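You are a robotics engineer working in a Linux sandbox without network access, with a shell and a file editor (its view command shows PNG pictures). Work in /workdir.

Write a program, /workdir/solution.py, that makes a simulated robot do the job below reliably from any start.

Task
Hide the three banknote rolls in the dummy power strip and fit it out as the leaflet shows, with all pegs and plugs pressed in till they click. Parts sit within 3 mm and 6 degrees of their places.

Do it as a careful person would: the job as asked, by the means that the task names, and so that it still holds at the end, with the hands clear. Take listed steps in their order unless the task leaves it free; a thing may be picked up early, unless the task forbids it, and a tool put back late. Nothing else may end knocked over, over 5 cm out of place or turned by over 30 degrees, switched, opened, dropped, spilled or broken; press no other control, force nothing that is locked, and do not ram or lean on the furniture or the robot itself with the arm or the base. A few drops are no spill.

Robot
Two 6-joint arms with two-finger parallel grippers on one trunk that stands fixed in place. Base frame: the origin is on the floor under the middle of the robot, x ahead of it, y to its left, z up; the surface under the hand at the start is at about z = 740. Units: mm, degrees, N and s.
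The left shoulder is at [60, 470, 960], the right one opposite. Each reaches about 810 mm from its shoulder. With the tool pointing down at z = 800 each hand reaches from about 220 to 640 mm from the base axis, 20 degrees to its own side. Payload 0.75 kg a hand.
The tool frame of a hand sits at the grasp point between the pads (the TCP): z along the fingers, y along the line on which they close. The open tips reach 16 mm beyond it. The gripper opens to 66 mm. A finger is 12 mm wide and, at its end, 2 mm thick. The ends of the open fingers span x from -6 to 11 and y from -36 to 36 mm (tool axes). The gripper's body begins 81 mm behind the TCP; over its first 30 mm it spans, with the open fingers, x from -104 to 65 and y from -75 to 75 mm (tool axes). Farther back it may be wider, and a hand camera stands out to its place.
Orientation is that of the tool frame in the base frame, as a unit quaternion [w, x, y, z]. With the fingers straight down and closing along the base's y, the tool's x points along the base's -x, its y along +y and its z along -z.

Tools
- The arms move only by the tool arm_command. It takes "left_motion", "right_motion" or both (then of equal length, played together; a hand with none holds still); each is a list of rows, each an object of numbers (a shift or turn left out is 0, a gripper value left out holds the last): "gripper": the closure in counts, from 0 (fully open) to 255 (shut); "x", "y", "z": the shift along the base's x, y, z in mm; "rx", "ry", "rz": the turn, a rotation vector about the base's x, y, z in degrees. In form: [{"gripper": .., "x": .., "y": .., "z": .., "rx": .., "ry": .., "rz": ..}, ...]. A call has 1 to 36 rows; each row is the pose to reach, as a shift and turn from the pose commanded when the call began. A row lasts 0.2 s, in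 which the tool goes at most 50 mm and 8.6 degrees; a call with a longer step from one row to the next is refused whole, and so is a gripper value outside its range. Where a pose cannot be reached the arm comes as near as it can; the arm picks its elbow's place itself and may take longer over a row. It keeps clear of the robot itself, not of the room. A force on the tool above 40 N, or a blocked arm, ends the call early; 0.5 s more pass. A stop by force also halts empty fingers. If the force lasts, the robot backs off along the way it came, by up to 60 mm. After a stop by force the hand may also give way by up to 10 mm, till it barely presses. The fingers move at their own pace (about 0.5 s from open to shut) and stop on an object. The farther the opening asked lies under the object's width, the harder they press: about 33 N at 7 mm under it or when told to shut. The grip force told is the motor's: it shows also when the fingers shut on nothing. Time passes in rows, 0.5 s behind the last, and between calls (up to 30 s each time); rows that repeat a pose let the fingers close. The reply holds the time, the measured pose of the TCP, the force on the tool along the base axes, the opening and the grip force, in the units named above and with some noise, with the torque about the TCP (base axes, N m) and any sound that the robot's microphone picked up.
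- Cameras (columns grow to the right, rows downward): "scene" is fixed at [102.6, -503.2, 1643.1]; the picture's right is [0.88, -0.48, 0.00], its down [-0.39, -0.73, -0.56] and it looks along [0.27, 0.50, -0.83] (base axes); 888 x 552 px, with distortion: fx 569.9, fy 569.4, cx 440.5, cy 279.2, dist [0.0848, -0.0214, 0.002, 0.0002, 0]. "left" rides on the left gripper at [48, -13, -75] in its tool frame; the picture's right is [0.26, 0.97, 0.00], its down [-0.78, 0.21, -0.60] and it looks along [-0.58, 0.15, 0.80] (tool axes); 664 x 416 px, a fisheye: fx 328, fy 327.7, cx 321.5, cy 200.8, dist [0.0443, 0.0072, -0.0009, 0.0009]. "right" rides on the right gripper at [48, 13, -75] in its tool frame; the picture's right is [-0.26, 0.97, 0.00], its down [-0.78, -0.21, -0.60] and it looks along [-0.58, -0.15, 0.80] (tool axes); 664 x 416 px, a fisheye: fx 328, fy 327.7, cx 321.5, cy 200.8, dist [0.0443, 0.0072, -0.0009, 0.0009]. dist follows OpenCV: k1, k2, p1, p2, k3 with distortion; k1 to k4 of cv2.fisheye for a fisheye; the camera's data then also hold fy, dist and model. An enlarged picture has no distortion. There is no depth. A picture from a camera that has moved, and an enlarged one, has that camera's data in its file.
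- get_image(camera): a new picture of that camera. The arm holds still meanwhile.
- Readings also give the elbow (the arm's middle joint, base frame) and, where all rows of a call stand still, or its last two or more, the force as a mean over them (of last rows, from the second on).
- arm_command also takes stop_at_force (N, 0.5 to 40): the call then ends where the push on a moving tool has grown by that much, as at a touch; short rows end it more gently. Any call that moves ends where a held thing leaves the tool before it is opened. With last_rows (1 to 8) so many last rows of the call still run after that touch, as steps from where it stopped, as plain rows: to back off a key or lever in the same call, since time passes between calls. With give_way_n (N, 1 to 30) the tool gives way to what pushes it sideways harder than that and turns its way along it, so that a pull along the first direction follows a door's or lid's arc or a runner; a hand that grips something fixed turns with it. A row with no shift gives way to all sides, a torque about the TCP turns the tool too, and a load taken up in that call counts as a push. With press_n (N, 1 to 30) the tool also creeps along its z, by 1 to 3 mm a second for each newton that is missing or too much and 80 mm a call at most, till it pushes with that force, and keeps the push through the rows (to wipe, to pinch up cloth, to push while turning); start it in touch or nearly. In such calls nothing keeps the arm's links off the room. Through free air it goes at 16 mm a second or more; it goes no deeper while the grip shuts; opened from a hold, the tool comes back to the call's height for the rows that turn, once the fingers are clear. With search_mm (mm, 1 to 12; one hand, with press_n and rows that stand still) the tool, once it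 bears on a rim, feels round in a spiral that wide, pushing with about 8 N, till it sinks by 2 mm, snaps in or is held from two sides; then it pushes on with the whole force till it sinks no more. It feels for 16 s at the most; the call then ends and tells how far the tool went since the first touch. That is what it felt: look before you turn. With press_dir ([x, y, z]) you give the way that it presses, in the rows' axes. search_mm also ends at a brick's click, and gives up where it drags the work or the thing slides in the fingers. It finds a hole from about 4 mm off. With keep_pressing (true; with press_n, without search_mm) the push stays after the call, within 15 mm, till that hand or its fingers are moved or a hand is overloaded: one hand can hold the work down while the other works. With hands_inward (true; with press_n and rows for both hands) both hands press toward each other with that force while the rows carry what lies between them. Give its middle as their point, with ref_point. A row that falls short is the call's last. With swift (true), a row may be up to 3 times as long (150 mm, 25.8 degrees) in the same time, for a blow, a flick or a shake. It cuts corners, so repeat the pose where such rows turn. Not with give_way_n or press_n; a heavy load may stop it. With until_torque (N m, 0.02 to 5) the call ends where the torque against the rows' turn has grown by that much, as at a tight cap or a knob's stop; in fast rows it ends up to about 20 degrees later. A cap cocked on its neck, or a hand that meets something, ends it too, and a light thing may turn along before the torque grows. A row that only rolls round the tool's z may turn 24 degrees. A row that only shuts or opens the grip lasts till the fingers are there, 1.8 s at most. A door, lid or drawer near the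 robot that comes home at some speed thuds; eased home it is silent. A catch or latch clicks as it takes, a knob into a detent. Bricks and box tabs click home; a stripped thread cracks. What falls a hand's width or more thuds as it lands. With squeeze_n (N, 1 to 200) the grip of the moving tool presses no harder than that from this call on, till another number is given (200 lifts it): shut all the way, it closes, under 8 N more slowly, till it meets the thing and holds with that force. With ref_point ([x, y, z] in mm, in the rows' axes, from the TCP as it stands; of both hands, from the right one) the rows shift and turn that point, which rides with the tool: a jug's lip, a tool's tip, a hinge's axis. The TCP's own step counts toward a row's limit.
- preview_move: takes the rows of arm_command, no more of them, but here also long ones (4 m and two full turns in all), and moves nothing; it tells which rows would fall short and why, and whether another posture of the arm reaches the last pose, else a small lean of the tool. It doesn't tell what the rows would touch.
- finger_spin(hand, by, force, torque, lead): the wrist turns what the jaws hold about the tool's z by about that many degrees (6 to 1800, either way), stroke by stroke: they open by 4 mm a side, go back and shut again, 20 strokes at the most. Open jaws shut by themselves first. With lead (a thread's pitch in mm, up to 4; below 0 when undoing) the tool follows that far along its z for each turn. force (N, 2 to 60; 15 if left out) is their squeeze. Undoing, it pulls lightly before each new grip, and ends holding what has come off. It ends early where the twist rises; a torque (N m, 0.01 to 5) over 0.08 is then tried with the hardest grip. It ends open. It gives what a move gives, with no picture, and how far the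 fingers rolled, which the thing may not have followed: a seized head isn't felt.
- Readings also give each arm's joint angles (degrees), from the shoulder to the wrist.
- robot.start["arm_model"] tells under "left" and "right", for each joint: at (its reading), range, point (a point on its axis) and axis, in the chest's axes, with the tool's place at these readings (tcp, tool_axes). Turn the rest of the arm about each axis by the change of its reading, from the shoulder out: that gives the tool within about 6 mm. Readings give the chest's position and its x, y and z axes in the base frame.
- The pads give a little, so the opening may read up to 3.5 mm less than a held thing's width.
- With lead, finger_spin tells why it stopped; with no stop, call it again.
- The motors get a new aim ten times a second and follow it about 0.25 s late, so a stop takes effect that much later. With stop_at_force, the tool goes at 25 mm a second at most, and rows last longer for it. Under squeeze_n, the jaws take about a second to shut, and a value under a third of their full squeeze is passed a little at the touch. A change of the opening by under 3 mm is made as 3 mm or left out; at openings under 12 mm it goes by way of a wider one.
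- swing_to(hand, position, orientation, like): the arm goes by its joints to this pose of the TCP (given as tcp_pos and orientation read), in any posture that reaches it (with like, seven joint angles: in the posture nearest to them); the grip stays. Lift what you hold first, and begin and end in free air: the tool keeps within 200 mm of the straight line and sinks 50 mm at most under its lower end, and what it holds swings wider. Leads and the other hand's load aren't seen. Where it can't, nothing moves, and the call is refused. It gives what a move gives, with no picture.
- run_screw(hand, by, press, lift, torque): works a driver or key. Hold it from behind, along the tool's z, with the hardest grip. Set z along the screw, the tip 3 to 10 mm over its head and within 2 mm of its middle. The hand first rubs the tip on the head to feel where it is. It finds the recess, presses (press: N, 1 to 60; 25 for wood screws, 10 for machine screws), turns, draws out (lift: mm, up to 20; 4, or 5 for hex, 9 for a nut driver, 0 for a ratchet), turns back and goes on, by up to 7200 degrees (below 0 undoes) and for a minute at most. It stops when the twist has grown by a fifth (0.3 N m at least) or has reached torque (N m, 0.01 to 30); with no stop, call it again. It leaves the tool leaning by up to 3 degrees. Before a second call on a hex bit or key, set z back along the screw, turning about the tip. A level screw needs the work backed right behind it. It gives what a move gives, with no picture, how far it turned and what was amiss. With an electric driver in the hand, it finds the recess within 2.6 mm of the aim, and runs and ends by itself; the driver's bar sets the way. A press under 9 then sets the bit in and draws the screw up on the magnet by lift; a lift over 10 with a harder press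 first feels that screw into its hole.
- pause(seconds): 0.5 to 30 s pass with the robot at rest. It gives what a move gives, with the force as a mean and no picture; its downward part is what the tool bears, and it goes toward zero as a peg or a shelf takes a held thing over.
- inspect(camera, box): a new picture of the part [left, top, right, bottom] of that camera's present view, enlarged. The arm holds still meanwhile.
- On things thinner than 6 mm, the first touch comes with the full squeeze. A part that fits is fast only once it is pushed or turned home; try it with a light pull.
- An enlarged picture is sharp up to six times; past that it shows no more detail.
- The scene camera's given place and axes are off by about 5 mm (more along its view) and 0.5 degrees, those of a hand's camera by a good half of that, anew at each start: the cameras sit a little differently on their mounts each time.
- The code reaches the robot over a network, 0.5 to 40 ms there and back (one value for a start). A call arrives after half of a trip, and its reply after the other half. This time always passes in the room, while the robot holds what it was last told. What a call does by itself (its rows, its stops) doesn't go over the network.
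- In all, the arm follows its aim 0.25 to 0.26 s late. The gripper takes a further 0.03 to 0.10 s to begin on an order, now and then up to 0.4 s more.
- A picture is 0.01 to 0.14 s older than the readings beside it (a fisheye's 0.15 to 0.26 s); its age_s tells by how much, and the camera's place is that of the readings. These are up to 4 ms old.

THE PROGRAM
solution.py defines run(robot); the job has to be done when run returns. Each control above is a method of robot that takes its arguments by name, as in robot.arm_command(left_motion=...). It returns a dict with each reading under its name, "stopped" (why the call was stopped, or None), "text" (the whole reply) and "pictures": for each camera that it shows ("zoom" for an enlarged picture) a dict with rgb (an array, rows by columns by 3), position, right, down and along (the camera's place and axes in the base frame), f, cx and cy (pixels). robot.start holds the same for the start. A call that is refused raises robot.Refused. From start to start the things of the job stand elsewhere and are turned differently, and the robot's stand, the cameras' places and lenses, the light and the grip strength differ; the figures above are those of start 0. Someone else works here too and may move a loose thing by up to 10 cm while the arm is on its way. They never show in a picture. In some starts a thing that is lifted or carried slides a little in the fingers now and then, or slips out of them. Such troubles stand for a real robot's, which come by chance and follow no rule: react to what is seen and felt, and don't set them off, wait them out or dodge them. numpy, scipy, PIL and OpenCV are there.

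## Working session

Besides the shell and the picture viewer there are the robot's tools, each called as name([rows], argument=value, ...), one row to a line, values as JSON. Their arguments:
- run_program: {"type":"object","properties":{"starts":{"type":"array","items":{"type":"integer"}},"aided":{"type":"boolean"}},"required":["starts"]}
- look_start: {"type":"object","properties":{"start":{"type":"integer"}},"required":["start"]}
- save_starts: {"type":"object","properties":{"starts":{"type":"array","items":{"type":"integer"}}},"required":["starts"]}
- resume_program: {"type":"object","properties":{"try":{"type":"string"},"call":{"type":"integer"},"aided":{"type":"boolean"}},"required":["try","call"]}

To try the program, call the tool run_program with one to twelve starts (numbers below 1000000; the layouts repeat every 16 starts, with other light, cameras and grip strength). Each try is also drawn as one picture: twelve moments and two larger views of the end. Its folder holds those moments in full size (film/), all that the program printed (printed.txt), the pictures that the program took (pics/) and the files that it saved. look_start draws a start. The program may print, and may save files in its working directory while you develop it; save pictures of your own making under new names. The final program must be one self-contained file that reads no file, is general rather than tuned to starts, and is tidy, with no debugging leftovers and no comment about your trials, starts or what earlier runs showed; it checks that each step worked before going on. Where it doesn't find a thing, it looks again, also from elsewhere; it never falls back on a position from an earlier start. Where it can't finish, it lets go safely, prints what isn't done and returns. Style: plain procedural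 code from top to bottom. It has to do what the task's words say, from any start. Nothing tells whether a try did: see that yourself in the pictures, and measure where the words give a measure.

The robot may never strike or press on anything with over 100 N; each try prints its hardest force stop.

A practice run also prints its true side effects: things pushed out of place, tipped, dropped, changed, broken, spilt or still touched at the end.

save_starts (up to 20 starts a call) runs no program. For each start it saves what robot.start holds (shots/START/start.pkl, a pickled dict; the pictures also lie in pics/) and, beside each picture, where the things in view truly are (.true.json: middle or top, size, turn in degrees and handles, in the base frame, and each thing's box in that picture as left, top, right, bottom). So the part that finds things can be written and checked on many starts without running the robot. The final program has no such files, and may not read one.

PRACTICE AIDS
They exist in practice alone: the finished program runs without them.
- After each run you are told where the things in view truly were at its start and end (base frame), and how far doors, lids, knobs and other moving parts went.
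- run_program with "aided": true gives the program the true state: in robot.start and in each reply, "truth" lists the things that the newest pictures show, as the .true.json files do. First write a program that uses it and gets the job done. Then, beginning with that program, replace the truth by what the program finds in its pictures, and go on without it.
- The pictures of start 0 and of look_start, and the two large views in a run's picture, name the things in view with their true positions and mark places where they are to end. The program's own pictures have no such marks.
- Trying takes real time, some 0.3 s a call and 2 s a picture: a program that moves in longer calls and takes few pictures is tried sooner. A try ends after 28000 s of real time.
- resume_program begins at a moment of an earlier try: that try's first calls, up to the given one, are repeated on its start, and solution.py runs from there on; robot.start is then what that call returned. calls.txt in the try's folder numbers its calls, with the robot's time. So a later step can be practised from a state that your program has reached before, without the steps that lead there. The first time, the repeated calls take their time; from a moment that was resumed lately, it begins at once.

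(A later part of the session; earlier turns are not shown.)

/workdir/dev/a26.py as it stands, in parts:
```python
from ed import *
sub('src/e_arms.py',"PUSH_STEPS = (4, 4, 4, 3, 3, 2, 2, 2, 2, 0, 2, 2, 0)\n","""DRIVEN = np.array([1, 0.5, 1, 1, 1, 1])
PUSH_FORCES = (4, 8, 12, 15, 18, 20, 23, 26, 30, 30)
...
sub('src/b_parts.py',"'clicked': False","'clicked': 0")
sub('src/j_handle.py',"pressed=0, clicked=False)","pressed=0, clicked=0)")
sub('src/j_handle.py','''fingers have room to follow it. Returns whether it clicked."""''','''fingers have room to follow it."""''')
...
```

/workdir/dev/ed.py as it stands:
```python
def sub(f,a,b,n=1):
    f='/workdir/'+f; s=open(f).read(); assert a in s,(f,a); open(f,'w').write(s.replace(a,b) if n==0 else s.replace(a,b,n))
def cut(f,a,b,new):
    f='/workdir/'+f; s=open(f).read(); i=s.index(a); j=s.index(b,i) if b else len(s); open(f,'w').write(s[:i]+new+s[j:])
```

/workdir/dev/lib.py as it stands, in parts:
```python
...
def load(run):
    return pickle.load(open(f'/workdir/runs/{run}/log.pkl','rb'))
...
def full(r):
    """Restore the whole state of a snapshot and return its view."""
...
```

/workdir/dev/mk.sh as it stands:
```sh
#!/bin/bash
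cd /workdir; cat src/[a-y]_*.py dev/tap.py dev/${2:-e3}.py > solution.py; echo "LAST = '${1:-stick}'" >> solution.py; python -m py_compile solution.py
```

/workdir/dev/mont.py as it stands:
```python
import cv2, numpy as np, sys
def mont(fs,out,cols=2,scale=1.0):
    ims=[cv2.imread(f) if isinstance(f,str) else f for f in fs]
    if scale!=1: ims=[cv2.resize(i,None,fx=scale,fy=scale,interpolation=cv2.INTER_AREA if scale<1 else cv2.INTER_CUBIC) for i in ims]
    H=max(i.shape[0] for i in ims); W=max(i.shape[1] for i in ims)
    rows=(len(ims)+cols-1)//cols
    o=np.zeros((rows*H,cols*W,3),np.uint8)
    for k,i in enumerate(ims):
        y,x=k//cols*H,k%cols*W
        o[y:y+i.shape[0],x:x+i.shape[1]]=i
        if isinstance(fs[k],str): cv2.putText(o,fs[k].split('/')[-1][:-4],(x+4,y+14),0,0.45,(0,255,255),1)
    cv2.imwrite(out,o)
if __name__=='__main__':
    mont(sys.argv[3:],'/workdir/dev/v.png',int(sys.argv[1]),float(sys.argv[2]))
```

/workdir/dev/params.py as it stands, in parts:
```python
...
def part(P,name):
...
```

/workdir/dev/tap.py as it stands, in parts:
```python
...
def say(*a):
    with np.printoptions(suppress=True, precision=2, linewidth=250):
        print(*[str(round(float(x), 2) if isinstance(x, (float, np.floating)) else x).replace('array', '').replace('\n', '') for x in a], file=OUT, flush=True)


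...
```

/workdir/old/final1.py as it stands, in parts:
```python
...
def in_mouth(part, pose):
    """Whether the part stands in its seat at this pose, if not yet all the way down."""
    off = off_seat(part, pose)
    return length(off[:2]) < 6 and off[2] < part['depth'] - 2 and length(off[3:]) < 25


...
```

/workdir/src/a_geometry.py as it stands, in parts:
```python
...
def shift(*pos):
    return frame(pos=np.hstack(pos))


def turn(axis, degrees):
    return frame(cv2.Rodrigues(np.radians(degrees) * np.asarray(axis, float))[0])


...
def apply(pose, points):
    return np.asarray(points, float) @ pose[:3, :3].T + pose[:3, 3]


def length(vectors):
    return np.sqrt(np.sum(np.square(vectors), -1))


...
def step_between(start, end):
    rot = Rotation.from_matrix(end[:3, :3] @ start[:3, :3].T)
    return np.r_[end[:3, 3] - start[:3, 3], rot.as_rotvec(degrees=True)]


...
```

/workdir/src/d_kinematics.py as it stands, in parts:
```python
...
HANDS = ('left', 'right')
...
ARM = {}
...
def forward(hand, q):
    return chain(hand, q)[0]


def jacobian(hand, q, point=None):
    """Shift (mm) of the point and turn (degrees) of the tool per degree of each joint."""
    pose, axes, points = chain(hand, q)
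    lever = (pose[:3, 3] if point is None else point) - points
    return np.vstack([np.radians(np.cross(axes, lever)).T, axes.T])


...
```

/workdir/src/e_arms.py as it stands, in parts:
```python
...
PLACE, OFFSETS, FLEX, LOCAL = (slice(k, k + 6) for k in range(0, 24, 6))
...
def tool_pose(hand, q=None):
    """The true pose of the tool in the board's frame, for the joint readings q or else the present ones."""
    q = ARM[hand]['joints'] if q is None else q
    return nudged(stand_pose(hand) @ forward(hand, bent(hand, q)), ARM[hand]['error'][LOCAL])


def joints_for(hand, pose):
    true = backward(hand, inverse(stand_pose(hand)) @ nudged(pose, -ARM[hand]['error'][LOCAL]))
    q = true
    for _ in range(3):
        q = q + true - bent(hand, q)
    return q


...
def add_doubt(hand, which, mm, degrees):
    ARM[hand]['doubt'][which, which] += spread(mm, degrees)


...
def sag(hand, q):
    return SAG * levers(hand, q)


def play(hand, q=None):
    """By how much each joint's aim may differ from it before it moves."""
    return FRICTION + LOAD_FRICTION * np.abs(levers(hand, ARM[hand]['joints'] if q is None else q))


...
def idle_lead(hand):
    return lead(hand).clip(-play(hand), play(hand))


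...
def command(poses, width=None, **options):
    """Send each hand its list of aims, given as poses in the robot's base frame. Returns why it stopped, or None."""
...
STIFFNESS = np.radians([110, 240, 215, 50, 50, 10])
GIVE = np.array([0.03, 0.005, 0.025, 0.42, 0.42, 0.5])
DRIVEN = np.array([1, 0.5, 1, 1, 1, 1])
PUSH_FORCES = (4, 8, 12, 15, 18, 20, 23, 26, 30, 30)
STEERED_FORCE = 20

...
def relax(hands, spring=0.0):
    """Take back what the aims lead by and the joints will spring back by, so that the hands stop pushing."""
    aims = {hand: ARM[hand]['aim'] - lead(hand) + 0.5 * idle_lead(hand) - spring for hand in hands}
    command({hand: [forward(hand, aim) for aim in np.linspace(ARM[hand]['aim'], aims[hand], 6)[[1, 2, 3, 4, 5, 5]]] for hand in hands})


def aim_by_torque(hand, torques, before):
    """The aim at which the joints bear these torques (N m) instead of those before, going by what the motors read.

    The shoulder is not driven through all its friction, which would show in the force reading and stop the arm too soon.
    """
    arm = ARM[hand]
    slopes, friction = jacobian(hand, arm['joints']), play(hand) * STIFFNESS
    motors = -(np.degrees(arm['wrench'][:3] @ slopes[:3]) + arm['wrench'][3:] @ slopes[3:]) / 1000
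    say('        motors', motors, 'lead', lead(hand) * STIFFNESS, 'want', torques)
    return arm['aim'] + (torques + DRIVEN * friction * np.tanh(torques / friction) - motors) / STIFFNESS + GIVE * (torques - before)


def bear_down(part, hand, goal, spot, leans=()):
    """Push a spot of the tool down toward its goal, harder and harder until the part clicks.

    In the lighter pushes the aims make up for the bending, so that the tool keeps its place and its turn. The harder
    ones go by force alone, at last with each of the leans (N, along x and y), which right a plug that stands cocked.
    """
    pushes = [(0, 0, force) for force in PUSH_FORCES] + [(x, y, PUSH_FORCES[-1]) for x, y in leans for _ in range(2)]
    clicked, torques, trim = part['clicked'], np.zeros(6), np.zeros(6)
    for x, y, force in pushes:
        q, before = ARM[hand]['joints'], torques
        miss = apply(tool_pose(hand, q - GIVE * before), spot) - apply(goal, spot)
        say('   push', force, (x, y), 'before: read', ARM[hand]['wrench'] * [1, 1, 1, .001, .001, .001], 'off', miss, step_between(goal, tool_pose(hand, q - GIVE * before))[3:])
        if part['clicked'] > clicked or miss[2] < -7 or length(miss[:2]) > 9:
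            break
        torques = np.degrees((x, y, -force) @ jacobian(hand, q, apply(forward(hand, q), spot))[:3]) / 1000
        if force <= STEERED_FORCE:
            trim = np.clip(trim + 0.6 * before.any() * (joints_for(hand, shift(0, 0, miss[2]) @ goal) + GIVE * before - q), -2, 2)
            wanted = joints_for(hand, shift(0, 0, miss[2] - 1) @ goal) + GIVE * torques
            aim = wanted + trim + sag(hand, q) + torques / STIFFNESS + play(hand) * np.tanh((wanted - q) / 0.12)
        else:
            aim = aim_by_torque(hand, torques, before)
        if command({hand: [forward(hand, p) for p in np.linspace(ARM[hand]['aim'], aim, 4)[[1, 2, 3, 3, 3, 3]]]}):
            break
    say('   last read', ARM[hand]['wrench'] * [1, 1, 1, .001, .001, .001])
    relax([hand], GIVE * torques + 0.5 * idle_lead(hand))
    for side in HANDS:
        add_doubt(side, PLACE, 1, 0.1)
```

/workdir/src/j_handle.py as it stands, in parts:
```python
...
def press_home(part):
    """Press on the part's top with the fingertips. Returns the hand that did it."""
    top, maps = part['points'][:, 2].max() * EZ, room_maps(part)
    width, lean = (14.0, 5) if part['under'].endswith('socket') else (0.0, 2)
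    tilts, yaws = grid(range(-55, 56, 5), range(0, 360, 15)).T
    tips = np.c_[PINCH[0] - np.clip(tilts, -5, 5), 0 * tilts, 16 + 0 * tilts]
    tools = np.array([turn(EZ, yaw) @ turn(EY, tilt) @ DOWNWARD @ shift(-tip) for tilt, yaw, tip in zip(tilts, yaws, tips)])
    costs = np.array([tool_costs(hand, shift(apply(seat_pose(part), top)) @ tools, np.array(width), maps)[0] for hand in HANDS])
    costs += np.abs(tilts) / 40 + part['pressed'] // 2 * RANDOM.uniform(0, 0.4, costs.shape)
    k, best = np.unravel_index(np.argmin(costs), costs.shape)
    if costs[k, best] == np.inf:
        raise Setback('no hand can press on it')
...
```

```bash
cd /workdir/dev; cat sysid4.py | head -30; echo ------; cat sysid3.py | head -40; echo -----; cat e8.py | head -70
```

```text
from lib import *
SEG=[]
for run in ('013_start1','013_start3'):
  D=load(run); ARM.update(D['arm']); L=D['log']
  for h in HANDS:
    for seg in range(4):
        X=L[seg*76:seg*76+76]; SEG.append((h,np.array([x['q'][h] for x in X]),[[forward(h,a) for a in x['aims'][h]] for x in X],X[0]['aims'][h][0],[x['kind'] for x in X],np.array([x['aims'][h][-1] for x in X])))
def metric(As,segs):
    dev={k:[[] for _ in range(6)] for k in 'TJS'}
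    for (h,Q,P,a0,kinds,_),A in zip(segs,As):
        E=A-Q; dq=np.diff(Q,axis=0,prepend=Q[:1]); kinds=np.array(kinds)
        for j in range(6):
            for s in(1,-1):
                m=dq[:,j]*s>.2
                if m.sum()>3:
                    d=E[:,j]-np.median(E[m,j])
                    for k in 'TJS': dev[k][j]+=list(d[m&(kinds==k)])
    return {k:np.array([np.sqrt(np.mean(np.square(x))) if x else 0 for x in v]) for k,v in dev.items()}
def ik(seg,tp,tr,lam,w,maxit,sub=1):
    h,Q,P,q,_,_=seg; out=[]; prev=P[0][0]; S=np.r_[[1e-3]*3,[np.radians(w)]*3]
    F=forward(h,q); J=np.degrees(jacobian(h,q)*S[:,None])
    for rows in P:
        J=np.degrees(jacobian(h,q)*S[:,None]); G=np.degrees(J.T@np.linalg.inv(J@J.T+lam**2*np.eye(6)))
        for p in rows:
          for t in ([p] if sub==1 else [nudged(prev,step_between(prev,p)/2),p]):
            for it in range(maxit):
                e=step_between(F,t)
                if length(e[:3])<tp and length(e[3:])<tr: break
                q=q+G@(e*S); F=forward(h,q)
          prev=p
------
from lib import *
K=np.array([43,265,227,78,37,10.4])
def tau(h,x):
    r=x['reply']; J=jacobian(h,x['q'][h]); return np.degrees(J[:3]).T@r[h+'_ft_force']/1000+J[3:].T@r[h+'_moment']
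for run,h,seg in (('013_start1','left',0),('013_start3','left',1),('013_start3','right',0)):
    D=load(run); ARM.update(D['arm']); L=D['log']
    X=L[seg*76:seg*76+76]; Q=np.array([x['q'][h] for x in X]); A=np.array([x['aims'][h][-1] for x in X]); T=np.degrees(np.array([tau(h,x) for x in X])/K)
    E=A-Q
    print(run,h,Q[0])
    for j in range(6):
        p=np.polyfit(E[:36,j],T[:36,j],1); print('  joint',j+1,'slope',p,'rms',(np.polyval(p,E[:36,j])-T[:36,j]).std().round(3), 'J rms',(np.polyval(p,E[36:,j])-T[36:,j]).std().round(3))
    if seg==1:
      for k in range(0,24): print(X[k]['kind'][0],'dA',(A[k]-A[k-1])[[1,2,4]] if k else '','dq',(Q[k]-Q[k-1])[[1,2,4]] if k else '','E',E[k][[1,2,4]],'T',T[k][[1,2,4]])
-----


def run(robot):
    robot = Counted(robot)
    begin(robot)
    hand, rows = 'left', []
    def rec(tag, pic=False):
        arm = ARM[hand]; row = dict(tag=tag, aim=arm['aim'].copy(), q=arm['joints'].copy(), w=arm['wrench'].copy(), tool=tool_pose(hand), seen=None, text=LASTTEXT[0])
        if pic:
            view = hand_view(hand); piv = apply(tool_pose(hand), tip)
            step, info, n, share = fit([view], [BOARD], [], piv, spread(5, 1.5))
            row['seen'] = -step; row['share'] = share
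        rows.append(row); pickle.dump((rows, state()), open('rows.pkl', 'wb'))
        if tag[0] != 'free': say(tag, 'w', row['w'] * [1, 1, 1, .001, .001, .001], 'lead', lead(hand), 'off', misses({hand: goal}, {hand: tip})[0], step_between(goal, tool_pose(hand))[3:], 'seen', row['seen'], row.get('share'))
    LASTTEXT = ['']
    raw = robot.robot
    class Keep:
        Refused = raw.Refused
        def __getattr__(self, name):
            def f(**kw):
                r = getattr(raw, name)(**kw)
                if name == 'arm_command': LASTTEXT[0] = r['text']
                return r
            return f
    robot.robot = Keep()
    tip = np.array([-0.7, 0, 16.0])
    for point, yaw, tilt in (((150, 340, -8), -8, -22), ((-150, -130, 0), -60, -35)):
        if point[0] < 0: point = (-60, -190, 0); point = (-138, 0, 0)
        goal = shift(point) @ turn(EZ, yaw) @ turn(EY, tilt) @ DOWNWARD @ shift(-tip)
        say('goal', strain(hand, goal), joints_for(hand, goal), goal[:3, 2])
        up = lambda h: {hand: shift(0, 0, h) @ goal}
        PARTS['deck']['pose'] = PARTS['deck']['homes'][0]; PARTS['frame']['pose'] = PARTS['frame']['homes'][0]
        approach(up(60), 14)
        look(hand)
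        base = ARM[hand]['aim'].copy()
        for k in range(24):
            aim = base + RANDOM.normal(size=6) * (0.4, 0.6, 0.6, 0.5, 0.6, 0.5) * (1 if k % 2 else 0.4)
            command({hand: [forward(hand, aim)] * 4}); rec(('free', k))
        if point[0] < 0: break
        for w in (1, 0.4, 0, 'builtin', 'builtin'):
            straight(up(12), pace=0.5); look(hand)
            settle(up(3), {hand: tip}, 0.5, 4); look(hand)
            nudge(up(-1), {hand: tip}, False)
            rec(('touch', w), True)
            for force in (8, 16, 22) if w != 'builtin' else (8, 16, 24, 30):
                if w == 'builtin':
                    stopped = command({hand: [forward(hand, ARM[hand]['aim'])] * 15}, press_n=force, press_dir=[0, 0, -1], give_way_n=1)
                    say(' | '.join(l for l in LASTTEXT[0].split('\n') if not any(x in l for x in ('right', 'orient', 'joint', 'elbow', 'chest'))))
                else:
                    q = joints_for(hand, shift(0, 0, misses({hand: goal}, {hand: tip})[0, 2]) @ goal)
                    give = -force * np.degrees(jacobian(hand, q, apply(forward(hand, q), tip))[2]) / STIFFNESS * (1, 1, 1, w, w, w)
                    aim = q + sag(hand, q) + give + np.clip(2 * give + idle_lead(hand), -play(hand), play(hand))
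                    stopped = command({hand: [forward(hand, p) for p in np.vstack([np.linspace(ARM[hand]['aim'], aim, 4)[1:], aim, aim, aim])]})
                rec((w, force, stopped and stopped[:20]), True)
                if stopped: break
            if w == 'builtin':
                before = ARM[hand]['joints']
                for k in range(8):
                    command({hand: [shift(0, 0, 20) @ forward(hand, ARM[hand]['aim'])] * 4}); rec(('up', k))
                    if misses({hand: goal}, {hand: tip})[0, 2] > 15: break
                learn_lead(hand, before, 1); rec(('learnt', 0))
            else:
                relax([hand])
            straight(up(35), pace=0.5)
        straight(up(70), pace=0.5)
```

```bash
cd /workdir/dev; export OMP_NUM_THREADS=1; cat > t19.py <<'EOF'
from lib import *
for run,h,seg in (('013_start1','left',0),('013_start3','left',1),('013_start3','right',0),('013_start3','right',2)):
    D=load(run); ARM.update(D['arm']); L=D['log']
    X=L[seg*76:seg*76+76]; Q=np.array([x['q'][h] for x in X]); A=np.array([x['aims'][h][-1] for x in X])
    W=np.array([np.r_[x['reply'].get(h+'_mean force',x['reply'][h+'_ft_force']),x['reply'][h+'_moment']] for x in X])
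    E=(A-Q)*STIFFNESS; sl=slice(0,76)
    dE=np.diff(E,axis=0); dW=np.diff(W,axis=0)
    M=np.linalg.lstsq(dE,dW,rcond=None)[0].T
    J=jacobian(h,Q.mean(0)); Jm=np.vstack([np.degrees(J[:3])/1000,J[3:]])
    print(run,h,Q[0],'resid',(dW-dE@M.T).std(0),'of',dW.std(0), 'dE',dE.std(0))
    print(np.c_[M,np.full(6,np.nan),-np.linalg.inv(Jm.T)])
    print('sv',np.linalg.svd(Jm)[1])
EOF
python t19.py
```

```text
013_start1 left [ 5.95 27.03 93.7  19.94 72.5  50.19] resid [3.95 0.68 0.99 0.06 0.27 0.1 ] of [8.65 1.11 2.74 0.06 0.31 0.1 ] dE [0.27 2.66 1.2  0.1  0.15 0.03]
[[  1.28  -0.94   5.82 -12.52  13.14 -14.55    nan   0.24  -2.75   4.86   0.31  -2.05  -0.56]
 [  1.6    0.15  -0.52   0.52  -1.19  -0.45    nan   2.23   0.3   -0.53   0.6   -0.43   1.94]
 [  0.43   0.97   1.16  -3.74  -0.35  -2.12    nan   0.     1.79   0.81   0.3   -2.44  -0.94]
 [  0.05  -0.     0.     0.19  -0.03   0.04    nan  -0.41   0.05   0.15   0.92   0.02  -0.98]
 [  0.09   0.03   0.09  -1.02  -0.22  -2.62    nan   0.04  -0.6    0.85   0.05  -1.21  -0.36]
 [ -0.07  -0.01  -0.03   0.12   0.07   0.38    nan   0.1    0.18  -0.32  -0.27   0.39  -0.7 ]]
sv [1.8  1.52 0.91 0.32 0.31 0.16]
013_start3 left [42.4  51.53 47.34 -0.02 81.01 74.81] resid [9.64 9.03 1.91 0.23 0.25 0.03] of [15.15 14.05  2.55  0.28  0.29  0.04] dE [0.26 3.03 1.83 0.11 0.28 0.03]
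[[  2.7   -1.93   6.55  -3.19  29.52  58.06    nan   1.19  -4.12   7.97   0.02  -3.84   1.19]
 [  0.68   1.89  -5.95   3.62 -27.13 -57.99    nan   1.28   3.86  -7.45   0.02   3.6    1.27]
 [  0.06   0.61   1.59  -2.11   3.75   8.83    nan  -0.     0.93   1.58  -0.    -2.51   0.  ]
 [  0.06  -0.     0.09  -0.07   0.1    1.47    nan  -0.25  -0.77   1.48   0.73  -1.4   -0.37]
 [  0.13  -0.01   0.09   0.03   0.18   0.64    nan   0.24  -0.83   1.59  -0.69  -1.49   0.35]
 [ -0.03  -0.    -0.01  -0.05  -0.02  -0.84    nan   0.    -0.     0.    -0.01  -0.    -0.99]]
sv [1.83 1.48 1.02 0.4  0.38 0.07]
013_start3 right [  44.53   57.77   35.71   -4.15   84.43 -110.3 ] resid [10.77 10.81  2.28  0.27  0.24  0.05] of [16.18 16.28  3.05  0.3   0.28  0.06] dE [0.34 3.63 2.03 0.09 0.33 0.03]
[[ -6.3   -2.01   6.91 -34.43  41.45  29.5     nan   1.2   -5.8   11.34  -0.09  -5.44   1.62]
 [ -8.49  -1.95   6.96 -36.83  41.27  33.73    nan  -1.22  -5.7   11.16   0.01  -5.53  -0.8 ]
 [ -2.03   0.6    1.5  -11.88   5.74  19.73    nan   0.     0.45   2.46  -0.02  -2.9    0.22]
 [  0.13  -0.    -0.05   0.77  -0.01  -0.96    nan   0.24   1.14  -2.21  -0.71   1.79   0.15]
 [ -0.26  -0.     0.06  -0.9    0.13   1.52    nan   0.24  -1.15   2.3   -0.73  -1.84   0.42]
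 [  0.03  -0.    -0.     0.16   0.04   0.3     nan   0.01   0.12  -0.24  -0.04   0.19   1.01]]
sv [1.84 1.48 1.03 0.4  0.38 0.05]
013_start3 right [45.97 49.31 51.8   1.75 79.58 61.46] resid [7.66 7.85 1.92 0.24 0.24 0.03] of [12.12 12.56  2.92  0.29  0.29  0.04] dE [0.25 3.06 1.74 0.09 0.28 0.03]
[[  5.53  -1.04   7.66 -23.04  33.04 -47.57    nan   1.27  -3.61   6.92   0.04  -3.35   1.17]
 [  4.3   -1.15   7.9  -25.18  34.67 -54.18    nan  -1.23  -3.74   7.18  -0.    -3.4   -1.32]
 [  0.66   0.72   1.65  -6.09   3.33 -11.49    nan   0.     0.98   1.51   0.01  -2.49  -0.07]
 [ -0.1   -0.01  -0.1    0.84  -0.04   1.81    nan   0.24   0.75  -1.44  -0.71   1.4    0.42]
 [  0.06   0.02   0.11  -0.69   0.11  -1.58    nan   0.25  -0.73   1.37  -0.72  -1.35   0.35]
 [  0.01   0.     0.01   0.03   0.02   0.58    nan  -0.01  -0.03   0.06   0.02  -0.06   0.99]]
sv [1.83 1.48 1.01 0.39 0.37 0.08]
```

```bash
cd /workdir; for f in $(grep -l "builtin" runs/*/log.txt); do echo $f; grep -A1 "builtin\|press" $f | sed 's/  */ /g; s/lead.*off/off/' | cut -c1-420 | head -40; done
```

```text
runs/021_start1/log.txt
('touch', 'builtin') w [21.61 -5.61 10.35 0.12 0.81 0.13] off [6.31 1.08 8.51] [-1.45 -2.16 0.3 ] seen [1.12 0.72 0.68 0.25 0.1 0.32] 0.76
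clock: 127.5 | left_tcp_pos: [548.9, 195.3, 772.8] | left_ft_force: [-1.4, 6.5, 12.5] | left_mean force: [-1.12, 5.69, 12.45] | left_moment: [-0.23, -0.02, -0.08] | left_grip_width: 13.5 | left_grasp_force: 0.1 | stops so far: 2, the hardest at 47 N
('builtin', 8, None) w [-1.12 5.69 12.45 -0.23 -0.02 -0.08] off [5.11 1.47 8.2 ] [-1.07 -1.67 0.07] seen [ 3.16 -1.03 0.01 -0.13 0.03 -0.26] 0.83
clock: 131.1 | left_tcp_pos: [552.0, 193.1, 769.0] | left_ft_force: [-10.9, 8.6, 21.2] | left_mean force: [-5.01, 7.32, 18.88] | left_moment: [-0.11, -0.05, -0.05] | left_grip_width: 13.5 | left_grasp_force: 0.0 | stops so far: 2, the hardest at 47 N
('builtin', 16, None) w [-5.01 7.32 18.88 -0.11 -0.05 -0.05] off [ 5.2 -0.04 4.38] [-1.25 -0.99 -0.31] seen [ 6.18 -3.11 -0.21 -0.1 -0.04 -0.4 ] 0.82
clock: 134.8 | left_tcp_pos: [552.6, 192.7, 768.6] | left_ft_force: [-9.9, 7.1, 32.0] | left_mean force: [-9.38, 8.03, 30.05] | left_moment: [0.24, 0.26, 0.12] | left_grip_width: 14.0 | left_grasp_force: 0.0 | stops so far: 2, the hardest at 47 N
('builtin', 24, None) w [-9.38 8.03 30.05 0.24 0.26 0.12] off [ 5.17 -0.36 3.98] [-1.38 -1.02 -0.51] seen [ 5.8 -1.64 0.57 0. 0.01 -0.33] 0.84
 #104 arm_command stopped in row 4 (left hand): the force on the tool passed its limit at 40 N (the readings are from after the stop); the commanded pose is now the measured one []
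--
('builtin', 30, 'stopped in row 4 (le') w [-11.31 9.12 34. 0.14 0.1 0. ] off [ 5.09 -0.47 5.09] [-1.38 -1.01 -0.51] seen [ 6.48 -2.26 -0.61 -0.23 0.07 -0.78] 0.84
('up', 0) w [ 5.61 -3.62 -8.51 -0.13 -0.34 -0.04] off [-0.28 3.01 7.69] [-0.61 0.21 -0.32] seen None None
--
('touch', 'builtin') w [ 19.33 -10.91 -2.85 -0.16 -0.18 0.17] off [ 0.63 -2.55 7.45] [-0.86 -1.5 0.47] seen [ 9.45 -6.48 -1.25 -0.22 -0.1 -0.99] 0.79
clock: 153.3 | left_tcp_pos: [546.6, 187.9, 769.3] | left_ft_force: [-12.4, 8.0, 13.2] | left_mean force: [-5.96, 4.68, 9.95] | left_moment: [-0.08, -0.17, -0.09] | left_grip_width: 14.0 | left_grasp_force: 0.1 | stops so far: 3, the hardest at 47 N
('builtin', 8, None) w [-5.96 4.68 9.95 -0.08 -0.17 -0.09] off [ 1.8 -2.81 5.82] [-0.6 -1.95 0.06] seen [ 9.86 -3.89 -0.79 -0.49 -0.06 -1.47] 0.79
clock: 157.0 | left_tcp_pos: [547.7, 187.3, 769.1] | left_ft_force: [-4.3, 3.4, 20.9] | left_mean force: [-6.91, 4.91, 19.69] | left_moment: [0.32, 0.58, 0.01] | left_grip_width: 14.0 | left_grasp_force: 0.1 | stops so far: 3, the hardest at 47 N
('builtin', 16, None) w [-6.91 4.91 19.69 0.32 0.58 0.01] off [ 2.68 -3.49 5.55] [-0.82 -2.27 0.04] seen [10.54 -5.36 -1.02 -0.39 -0.17 -1.39] 0.89
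clock: 160.6 | left_tcp_pos: [550.1, 185.4, 768.9] | left_ft_force: [-6.2, 4.3, 29.3] | left_mean force: [-8.79, 5.76, 27.74] | left_moment: [-0.01, 0.23, -0.03] | left_grip_width: 14.3 | left_grasp_force: 0.4 | stops so far: 3, the hardest at 47 N
('builtin', 24, None) w [-8.79 5.76 27.74 -0.01 0.23 -0.03] off [ 3.88 -5.5 5.36] [-1.48 -3.59 -0.48] seen [ 9.24 -3.91 1.16 1.19 -0.14 0.78] 0.72
 #124 arm_command stopped in row 5 (left hand): the force on the tool passed its limit at 40 N (the readings are from after the stop); the commanded pose is now the measured one []
--
('builtin', 30, 'stopped in row 5 (le') w [-9.44 6.22 31.78 0.17 0.21 0.01] off [ 3.98 -6.08 6.13] [-1.53 -3.69 -0.24] seen [ 6.23 -1.03 3.13 1.25 0.33 1. ] 0.63
('up', 0) w [ 6.78 -4.23 -8.99 -0.16 -0.33 -0.02] off [-1.28 -2.99 9.35] [-0.82 -2.55 -0.08] seen None None
```

```bash
cd /workdir/dev; cat > a27.py <<'EOF'
from ed import *
sub('src/e_arms.py',"""DRIVEN = np.array([1, 0.5, 1, 1, 1, 1])
PUSH_FORCES = (4, 8, 12, 15, 18, 20, 23, 26, 30, 30)
""","""PUSH_FORCES = (4, 8, 12, 15, 18, 20, 22, 25, 28)
""")
cut('src/e_arms.py',"def aim_by_torque(",None,'''def bear_down(part, hand, goal, spot, leans=()):
    """Push a spot of the tool down toward its goal, harder and harder until the part clicks.

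    In the lighter pushes the aims make up for the bending, so that the tool keeps its place and its turn. The harder
    ones go by force alone, at last with each of the leans (N, along x and y), which right a plug that stands cocked.
    """
    pushes = [(0, 0, force) for force in PUSH_FORCES] + [(x, y, PUSH_FORCES[-1]) for x, y in leans]
    clicked, q, torques, trim = part['clicked'], ARM[hand]['joints'], np.zeros(6), np.zeros(6)
    for x, y, force in pushes:
        miss = apply(tool_pose(hand, q), spot) - apply(goal, spot)
        say('   push', force, (x, y), 'before: read', ARM[hand]['wrench'] * [1, 1, 1, .001, .001, .001], 'off', miss, step_between(goal, tool_pose(hand, q))[3:])
        if part['clicked'] > clicked or miss[2] < -7 or length(miss[:2]) > 9:
            break
        trim = np.clip(trim + 0.6 * torques.any() * (joints_for(hand, shift(0, 0, miss[2]) @ goal) - q), -2, 2)
        torques = np.degrees((x, y, -force) @ jacobian(hand, q, apply(forward(hand, q), spot))[:3]) / 1000
        if force <= STEERED_FORCE:
            wanted = joints_for(hand, shift(0, 0, miss[2] - 1) @ goal) + GIVE * torques
            aim = wanted + trim + play(hand) * np.tanh((wanted - ARM[hand]['joints']) / 0.12)
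        else:
            aim = q + GIVE * torques + (torques / STIFFNESS).clip(-play(hand), play(hand))
        aims = np.linspace(ARM[hand]['aim'], aim + sag(hand, q) + torques / STIFFNESS, 4)[[1, 2, 3, 3, 3, 3]]
        if not command({hand: [forward(hand, p) for p in aims]}):
            q = ARM[hand]['joints'] - GIVE * torques
        elif not leans:
            break
    say('   last read', ARM[hand]['wrench'] * [1, 1, 1, .001, .001, .001])
    relax([hand], GIVE * torques + 0.5 * idle_lead(hand))
    for side in HANDS:
        add_doubt(side, PLACE, 1, 0.1)
''')
sub('src/j_handle.py',"(14.0, 5) if","(14.0, 6) if")
EOF
python a27.py && ./mk.sh resume e11 && echo ok
```

```text
ok
```

resume_program(try="028_start9", call=1050, aided=true)

```text
start 9: the program ran to its end; ended at 2210 s after 281 calls; force stops 0; side effects: strip repeller is still touched; picture: runs/035_start9/film.png
truly, at the start (base frame, mm): blue banknote roll middle [618.0, 345.0, 759.0], turned 0.0 degrees; blue banknote roll middle [558.0, 345.0, 759.0], turned 0.0 degrees; blue banknote roll middle [498.0, 345.0, 759.0], turned 0.0 degrees; socket deck middle [485.0, 100.0, 756.0], turned -90.0 degrees; switch insert middle [394.0, 374.0, 762.0], turned 6.0 degrees; red socket insert middle [538.0, 480.0, 760.0], turned 60.0 degrees; yellow socket insert middle [762.0, 402.0, 752.0], turned -134.0 degrees; green socket insert middle [384.0, 474.0, 760.0], turned 3.0 degrees; blue socket insert middle [416.0, 308.0, 760.0], turned 88.0 degrees; face frame middle [393.0, 100.0, 754.0], turned -90.0 degrees; locking peg middle [452.0, -300.0, 757.0], turned 160.0 degrees; locking peg middle [518.0, -251.0, 757.0], turned 81.0 degrees; phone charger middle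 [689.0, -214.0, 753.0], turned -10.0 degrees; mains adaptor middle [632.0, -280.0, 764.0], turned 54.0 degrees; night light middle [598.0, -93.0, 769.0], turned -175.0 degrees; mosquito repeller middle [348.0, -263.0, 768.0], turned 175.0 degrees
truly, at the end (base frame, mm): socket deck middle [578.0, 101.0, 782.0], turned -90.0 degrees; switch insert middle [577.0, 209.0, 797.0], turned 90.0 degrees; red socket insert middle [578.0, 155.0, 795.0], turned -90.0 degrees; yellow socket insert middle [578.0, 101.0, 795.0], turned 90.0 degrees; green socket insert middle [579.0, 47.0, 795.0], turned -90.0 degrees; blue socket insert middle [579.0, -6.0, 795.0], turned -90.0 degrees; face frame middle [578.0, 101.0, 796.0], turned -90.0 degrees; locking peg middle [578.0, 249.0, 791.0], turned 109.0 degrees; locking peg middle [579.0, -47.0, 792.0], turned -119.0 degrees; phone charger middle [578.0, 155.0, 819.0], turned -90.0 degrees; mains adaptor middle [578.0, 102.0, 822.0], turned 90.0 degrees; night light middle [579.0, 47.0, 818.0], turned -90.0 degrees; mosquito repeller middle [577.0, -9.0, 857.0], turned -179.0 degrees; usb lamp middle [408.0, -265.0, 778.0], turned -90.0 degrees; dummy power strip middle [578.0, 101.0, 763.0], turned -90.0 degrees; brown parts board middle [503.0, 100.0, 761.0], turned -90.0 degrees
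x: it does not go into its seat
x: it does not go into its seat
```

```bash
cd /workdir/dev; grep -v "  over\|  width \|   found\|   grip\|settle" ../runs/035_start9/log.txt | sed 's/  */ /g' | cut -c1-220 | tail -52
```

```text
restored 1050 0.39 0.0
 close repeller 0.88 1.0
 off seat [-234.02 -252.53 -39.32 73.26 63.38 63.35] 0
 plan 2.75 8 40 [('right', ([-0.5 , 0.07, -0.86]))] [-234.66 -361.58 19.73]
 there repeller 0.89 0.85
 there repeller 0.89 0.85
 miss 0.68 [([ 0.64, 0.17, -0.11, -0. , -0.06, -0.3 ])]
 widths [38.9] 40
 place True 8 0.0
 there repeller 1.0 1.02
 off seat [-0.59 0.33 9.75 -1.68 -1.61 -0.64] 1
TRUTH [('blue socket insert', [578.0, -7.0, 795.0], 0), ('mosquito repeller', [577.0, -7.0, 824.0], 3)] 0
 close repeller 1.01 0.99
 off seat [-0.52 -0.14 11.71 0.64 -0.89 89.97] 1
 plan 3.58 8 40 [('right', ([-0. , 0.87, -0.49]))] [ -0.55 -108.05 70.82]
 there repeller 1.0 0.88
 there repeller 1.0 0.89
 miss 0.55 [([ 0.01, -0.01, -1.57, -0.05, 0.03, -0.02])]
 widths [38.9] 40
 place True 2 0.0
 SETBACK it does not go into its seat
TRUTH [('blue socket insert', [578.0, -7.0, 795.0], 0), ('mosquito repeller', [579.0, -5.0, 836.0], 1)] 0
 place True 2 0.0
 SETBACK it does not go into its seat
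TRUTH [('blue socket insert', [579.0, -6.0, 795.0], 0), ('mosquito repeller', [579.0, -5.0, 834.0], 1)] 0
```

```bash
cd /workdir; grep -n "square\|crosswise" src/*.py | cut -c1-220; grep -n "^def " src/h_find.py; sed -n '/^def close_look/,$p' src/h_find.py | head -150
```

```text
src/a_geometry.py:46:    return np.sqrt(np.sum(np.square(vectors), -1))
src/b_parts.py:55:    """The rails, ribs and pierced ends round a row of five square openings."""
src/b_parts.py:215:            'round': name == 'night light', 'square': name.endswith(('switch', 'socket', 'repeller')),
src/g_space.py:78:    cost = np.sum(np.square(np.clip(1 - margins / 25, 0, 1)), -1) * 0.4 + np.abs(q[..., 3]) / 600 + np.abs(q[..., 5]) / 900
src/h_find.py:171:    """Fit each guess and keep the best; a square part is also tried a quarter turn on, and right side up."""
src/h_find.py:177:    if part['square']:
src/h_find.py:189:    rolls, found = np.arange(0, 360 / len(part['twins']) / (1 + part['square']), 22.5), []
src/j_handle.py:12:    """The tool's pose lifted by the gap, square to the line on which the fingers close."""
src/j_handle.py:44:        crosswise = part['pose'] @ turn(EZ, 90)
src/j_handle.py:45:        if part['square'] and rating(part, crosswise, [view], screens)[0] > rating(part, part['pose'], [view], screens)[0] + 100:
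src/j_handle.py:46:            part['pose'] = part['last'] = crosswise
src/j_handle.py:47:            raise Setback('it lies crosswise')
12:def colour_gains(view):
28:def agreement(view, bodies, screens, blur, moves=np.zeros((1, 2))):
40:def merit(colour, area, edge, outline):
44:def screens_before(view, point, radius, screens):
55:def laid_flat(pose):
60:def ground(points, inset=0):
65:def shows(view, points):
73:def views_of(part, point, views):
80:def likely_spots(part, colour, views, raised_up):
108:def over_the_edge(part, pose, eye):
120:def rough_poses(part, view, spot, screens, count):
137:def rating(part, pose, views, screens):
152:def fitted(part, views, guess, screens, kind):
170:def best_of(part, views, guesses, screens, kinds=(FLAT, LEANING)):
184:def tumbled(part, views, spot, screens):
202:def certainty(result):
206:def is_vacant(part, pose):
213:def seat_guesses(part):
221:def search(part, views):
255:def nearest_twin(part, pose, aim):
261:def adopt(part, result):
268:def lose(part):
272:def clear_for(hand, pose):
279:def look_from(hand, pose):
287:def look_round(wanted, views):
309:def assign(parts, views, least):
321:def look_for(parts, views, rounds):
335:def survey():
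343:def locate(part):
374:def recognise(part, views):
```

```bash
cd /workdir; sed -n '135,270p;335,400p' src/h_find.py
```

```text
def rating(part, pose, views, screens):
    """The merit of the pose, how much of the part is in view and the quality (up to 1) of the match."""
    faces, moves = moved_samples(pose, part['shape']['faces']), grid(*[(0, -1.2, 1.2) if len(views) > 1 else (0,)] * 2)
    sums, seen = np.zeros(4), 0
    for view in views:
        blur, eye = max(1.3, 0.8 * pixels_per_mm(view, pose[:3, 3])), view['pose'][:3, 3]
        colour, area, edge, outline = agreement(view, [(part['shape'], pose)], screens, blur, moves)
        sums += colour.max() * area, area, edge.max() * outline, outline
        sight = unit(eye - faces[:, :3])
        outer = ~hidden(faces[:, :3] + 1.5 * sight, eye, [(part['shape'], pose)])
        seen = max(seen, area / (1 + np.sum(faces[:, 7] * np.sum(sight * faces[:, 3:6], 1).clip(0) * outer)))
    colour, edge = sums[0] / sums[1], sums[2] / sums[3]
    return merit(colour, sums[1], edge, sums[3]), seen, 0.4 * colour + 0.6 * (edge - 0.3) / 0.55


def fitted(part, views, guess, screens, kind):
    """Fit the part from one guess, with one kind of doubt. Returns a dict of its pose, doubt and rating.

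    A view shows distance poorly, so a pose that has sunk into the ground is drawn up along the line of sight.
    """
    doubt = kind + roll_doubt(part, guess)
    covariance = doubt + views[0]['doubt'] / len(views)
    step = fit(views, [(part['shape'], guess)], screens, guess[:3, 3], covariance)[0]
    worth, seen, quality = rating(part, nudged(guess, step), views, screens)
    pose = nudged(guess, doubt @ np.linalg.solve(covariance, step))
    points, sight = apply(pose, part['points']), unit(views[0]['pose'][:3, 3] - pose[:3, 3])
    sunk = np.clip(np.max(ground(points, 4) - points[:, 2]), 0, 4)
    quality, upturned = quality * is_vacant(part, pose), pose[2, 2] < -0.7
    credit = np.clip(quality / 0.86, 0, 1) ** 2 * (1 if kind is FLAT else 0.94) * (1 - 0.12 * upturned)
    return {'merit': worth - abs(worth) * (1 - credit), 'seen': seen, 'quality': quality * (1 - 0.15 * upturned),
            'pose': shift(sight * sunk / max(sight[2], 0.6)) @ pose, 'guess': guess, 'doubt': doubt, 'kind': kind}


def best_of(part, views, guesses, screens, kinds=(FLAT, LEANING)):
    """Fit each guess and keep the best; a square part is also tried a quarter turn on, and right side up."""
    results = []
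    for kind in kinds[:2 if part['sites'] else 1]:
        results += [fitted(part, views, guess, screens, kind) for guess in guesses]
        results.sort(key=lambda result: -result['merit'])
        guesses = [result['guess'] for result in results[:3]]
    if part['square']:
        pose, kind = results[0]['pose'], results[0]['kind']
        pose = pose @ motion(part['middle'], np.array([0, 0, 0, 180 * (pose[2, 2] < -0.7), 0, 0]))
        results += [fitted(part, views, pose @ turn(EZ, angle), screens, kind) for angle in (0, 90)]
    return max(results, key=lambda result: result['merit'])


def tumbled(part, views, spot, screens):
    """The best fit near the spot of the part turned any way and let down onto whatever is there, as after a fall."""
    heights, places = height_map(part), spot + grid(*[np.arange(-28, 29, 4)] * 2, [0])
    points = np.vstack([part['points'], thinned(part['shape']['faces'], 150)[:, :3]])
    sights = [screens_before(view, spot, part['radius'], []) for view in views]
    rolls, found = np.arange(0, 360 / len(part['twins']) / (1 + part['square']), 22.5), []
    for tilt in range(10, 180, 20):
        for yaw, roll in grid(360 * fractions(360 * np.sin(np.radians(tilt)), 20), rolls):
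            pose = turn(EZ, yaw) @ turn(EY, tilt) @ turn(EZ, roll) @ shift(-part['middle'])
            turned = apply(pose, points)
            middles = np.c_[places[:, :2], np.max(heights[map_cells(places[:, None] + turned)] - turned[:, 2], 1)]
            middle = np.median(middles, 0)
            merits = sum(merit(*agreement(view, [(part['shape'], shift(middle) @ pose)], before, 2.5 * pixels_per_mm(view, middle),
                                          project(view, middles) - project(view, middle))) for before, view in sights)
            found.append((merits.max(), shift(middles[np.argmax(merits)]) @ pose))
    return best_of(part, views, [pose for _, pose in sorted(found, key=lambda pair: -pair[0])[:14]], screens, [TUMBLED])


def certainty(result):
    return result['quality'] * min(1, result['seen'] / 0.5) if result else 0


def is_vacant(part, pose):
    """Whether no other part is known to lie there."""
    middle = apply(pose, part['middle'])
    return all(length(apply(other['pose'], other['middle']) - middle) > min(part['radius'], other['radius'], 25) * 0.85
               for other in placed_parts(part) if other['sites'] and part['sites'])


def seat_guesses(part):
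    """The ways in which the part may stand in its seat, if it was last near that."""
    seat = seat_pose(part)
    ready = part['under'] is None or PARTS[part['under']]['seated']
    near = part['last'] is not None and length(part['last'][:2, 3] - seat[:2, 3]) < 60
    return [shift(0, 0, height) @ seat for height in np.arange(0, part['depth'] - 2, 6) if ready and near and part['sites']]


def search(part, views):
    """Look for the part in the views. Returns the best result, which may be a poor one, or None."""
    screens, results = screens_for(part), []
    homes = [pose for pose in [part['last']] + part['homes'] if pose is not None and is_vacant(part, pose)]
    for pose in homes:
        some = views_of(part, apply(pose, part['middle']), views)
        if some and (pose is part['last'] or rating(part, pose, some, screens)[2] > 0.1):
            results.append(best_of(part, some, [pose], screens))
    some = [] if part['sites'] else views_of(part, homes[0][:3, 3], views)
    if some and not any(certainty(result) > 0.7 for result in results):
        guesses = [shift(offset) @ laid_flat(homes[0]) for offset in grid(range(-75, 76, 25), range(-100, 101, 25), [0])]
        rough = best_of(part, some[:1], guesses, screens, [spread(10, 10, 0.5, 0.3, 0.3, 3)])
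        results.append(best_of(part, some, [rough['pose']], screens))
    spots = []
    for raised_up in (False, True) if part['sites'] else ():
        pairs = [pair for colour in part['colours'] for pair in likely_spots(part, colour, views, raised_up)]
        pairs.sort(key=lambda pair: -pair[0])
        spots += pairs[:2]
        for _, spot in pairs[:5]:
            some = views_of(part, spot + 10 * EZ, views)
            if some and not any(certainty(result) > 0.85 - 0.2 * raised_up for result in results):
                results.append(best_of(part, some, rough_poses(part, some[0], spot, screens, 6), screens))
    for _, spot in sorted(spots, key=lambda pair: -pair[0])[:3] if part['setbacks'] else ():
        some = views_of(part, spot + 10 * EZ, views)
        if some and not any(certainty(result) > 0.8 for result in results):
            results.append(tumbled(part, some, spot, screens))
    heights, middles = height_map(part), [apply(result['pose'], part['middle']) for result in results]
    results = [result for result, middle in zip(results, middles) if not part['sites'] or heights[map_cells(middle)] < middle[2]]
    some = views_of(part, apply(seat_pose(part), part['middle']), views) if seat_guesses(part) else []
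    if some:
        results.append(best_of(part, some, seat_guesses(part), screens))
    return max(results, key=certainty, default=None)


def nearest_twin(part, pose, aim):
    """Of the poses in which the part looks the same, the one whose turn is nearest to the aim's."""
    twins = list(part['twins']) + [turn(EX, 180) @ twin for twin in part['twins'] if part['name'].startswith('roll')]
    return max((pose @ twin for twin in twins), key=lambda pose: np.sum(pose[:3, :3] * aim[:3, :3]))


def adopt(part, result):
    """Take the result as the part's pose, in the one of its look-alike turns that is nearest to the last pose."""
    last = next(pose for pose in [part['last']] + part['homes'] + [frame()] if pose is not None)
    part['pose'] = part['last'] = nearest_twin(part, result['pose'], last)
    part['doubt'] = result['doubt']


def lose(part):
    part.update(last=part['last'] if part['pose'] is None else part['pose'], pose=None, seated=False)

def survey():
    """Find all the parts that are neither seated nor held."""
    loose = [part for part in PARTS.values() if not part['seated'] and not holders(part)]
    for part in loose:
        lose(part)
    look_for(loose, [], (14, 4, 4))


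def locate(part):
    """Make sure of the part's pose from close by, and look for it if it has gone. Returns whether it is found.

    The look comes from the side that shows the part's pins or holes; a poor match gets a second look from elsewhere.
    """
    views = []
    for again in range(4):
        if part['pose'] is None:
            look_for([part], views, (2, 2, 4, 4, 4))
        if part['pose'] is None:
            return False
        middle, telling = apply(part['pose'], part['middle']), part['pose'][:3, 2] * (-1 if part['clicks'] else 1)
        slant = 0.6 * telling * (1, 1, 0) + 0.4 * min(2, again + part['setbacks']) * unit(RANDOM.normal(size=3) * (1, 1, 0))
        cost, hand, pose = min((viewpoint(hand, middle, 75 if part['sites'] else 150, unit(EZ + slant)) for hand in HANDS),
                               key=lambda choice: choice[0])
        if cost == np.inf:
            return True
        views.append(look_from(hand, pose))
        result = recognise(part, views)
        say('   close', part['name'], result['quality'], result['seen'])
        if certainty(result) < 0.55:
            lose(part)
            result = search(part, views[-1:])
        if certainty(result) > 0.55:
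            adopt(part, result)
            observe(part, views[-1])
            if length(apply(part['pose'], part['middle']) - middle) < 25 and certainty(result) > 0.8 - 0.1 * again:
                return True
    return part['pose'] is not None


def recognise(part, views):
    """The best, in the newest view, of the part's supposed pose and of the other ways in which it may lie at that place."""
    view, screens, guesses = views[-1], screens_for(part), [part['pose']] + seat_guesses(part)
    result = best_of(part, [view], guesses, screens)
    if not part['sites'] or in_mouth(part, result['pose']) and certainty(result) > 0.65:
        return result
    middle, lowest = apply(part['pose'], part['middle']), apply(part['pose'], part['points'])[:, 2].min()
    spot = np.r_[middle[:2], ground(middle) if lowest < 4 else lowest]
    guesses += rough_poses(part, view, spot, screens, 6)
    if part['setbacks'] and certainty(result) < 0.8:
        guesses.append(tumbled(part, views_of(part, middle, views) or [view], spot, screens)['pose'])
    return best_of(part, [view], guesses, screens)
```

```bash
cd /workdir/dev; cat > a28.py <<'EOF'
from ed import *
sub('src/h_find.py',"""    if part['square']:
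        pose, kind""","""    if part['square'] and not (part['clicks'] and in_mouth(part, results[0]['pose'])):
        pose, kind""")
sub('src/h_find.py','''a square part is also tried a quarter turn on, and right side up."""''','''a square part is also tried a quarter turn on and right side up, unless plugged in."""''')
EOF
python a28.py && ./mk.sh resume e11 && echo ok; awk 'length>135' ../src/*.py | wc -l; awk '{ if (length>m) m=length } END {print m}' ../old/final1.py
```

```text
ok
8
137
```

resume_program(try="028_start9", call=1050, aided=true)

```text
start 9: the program ran to its end; ended at 1983 s after 85 calls; force stops 3, the hardest at 40 N; side effects: none; picture: runs/036_start9/film.png
truly, at the start (base frame, mm): blue banknote roll middle [618.0, 345.0, 759.0], turned 0.0 degrees; blue banknote roll middle [558.0, 345.0, 759.0], turned 0.0 degrees; blue banknote roll middle [498.0, 345.0, 759.0], turned 0.0 degrees; socket deck middle [485.0, 100.0, 756.0], turned -90.0 degrees; switch insert middle [394.0, 374.0, 762.0], turned 6.0 degrees; red socket insert middle [538.0, 480.0, 760.0], turned 60.0 degrees; yellow socket insert middle [762.0, 402.0, 752.0], turned -134.0 degrees; green socket insert middle [384.0, 474.0, 760.0], turned 3.0 degrees; blue socket insert middle [416.0, 308.0, 760.0], turned 88.0 degrees; face frame middle [393.0, 100.0, 754.0], turned -90.0 degrees; locking peg middle [452.0, -300.0, 757.0], turned 160.0 degrees; locking peg middle [518.0, -251.0, 757.0], turned 81.0 degrees; phone charger middle [689.0, -214.0, 753.0], turned -10.0 degrees; mains adaptor middle [632.0, -280.0, 764.0], turned 54.0 degrees; night light middle [598.0, -93.0, 769.0], turned -175.0 degrees; mosquito repeller middle [348.0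, -263.0, 768.0], turned 175.0 degrees
truly, at the end (base frame, mm): socket deck middle [577.0, 99.0, 782.0], turned -90.0 degrees; switch insert middle [576.0, 207.0, 797.0], turned 90.0 degrees; red socket insert middle [577.0, 153.0, 795.0], turned -90.0 degrees; yellow socket insert middle [577.0, 99.0, 795.0], turned 90.0 degrees; green socket insert middle [577.0, 45.0, 795.0], turned -90.0 degrees; blue socket insert middle [577.0, -9.0, 795.0], turned -90.0 degrees; face frame middle [577.0, 99.0, 796.0], turned -90.0 degrees; locking peg middle [577.0, 247.0, 791.0], turned 109.0 degrees; locking peg middle [577.0, -49.0, 792.0], turned -119.0 degrees; phone charger middle [577.0, 153.0, 819.0], turned -90.0 degrees; mains adaptor middle [577.0, 100.0, 822.0], turned 90.0 degrees; night light middle [577.0, 45.0, 819.0], turned -90.0 degrees; mosquito repeller middle [577.0, -10.0, 814.0], turned -90.0 degrees; usb lamp middle [408.0, -265.0, 778.0], turned -90.0 degrees; dummy power strip middle [577.0, 99.0, 763.0], turned -90.0 degrees; brown parts board middle [503.0, 100.0, 761.0], turned -90.0 degrees
```

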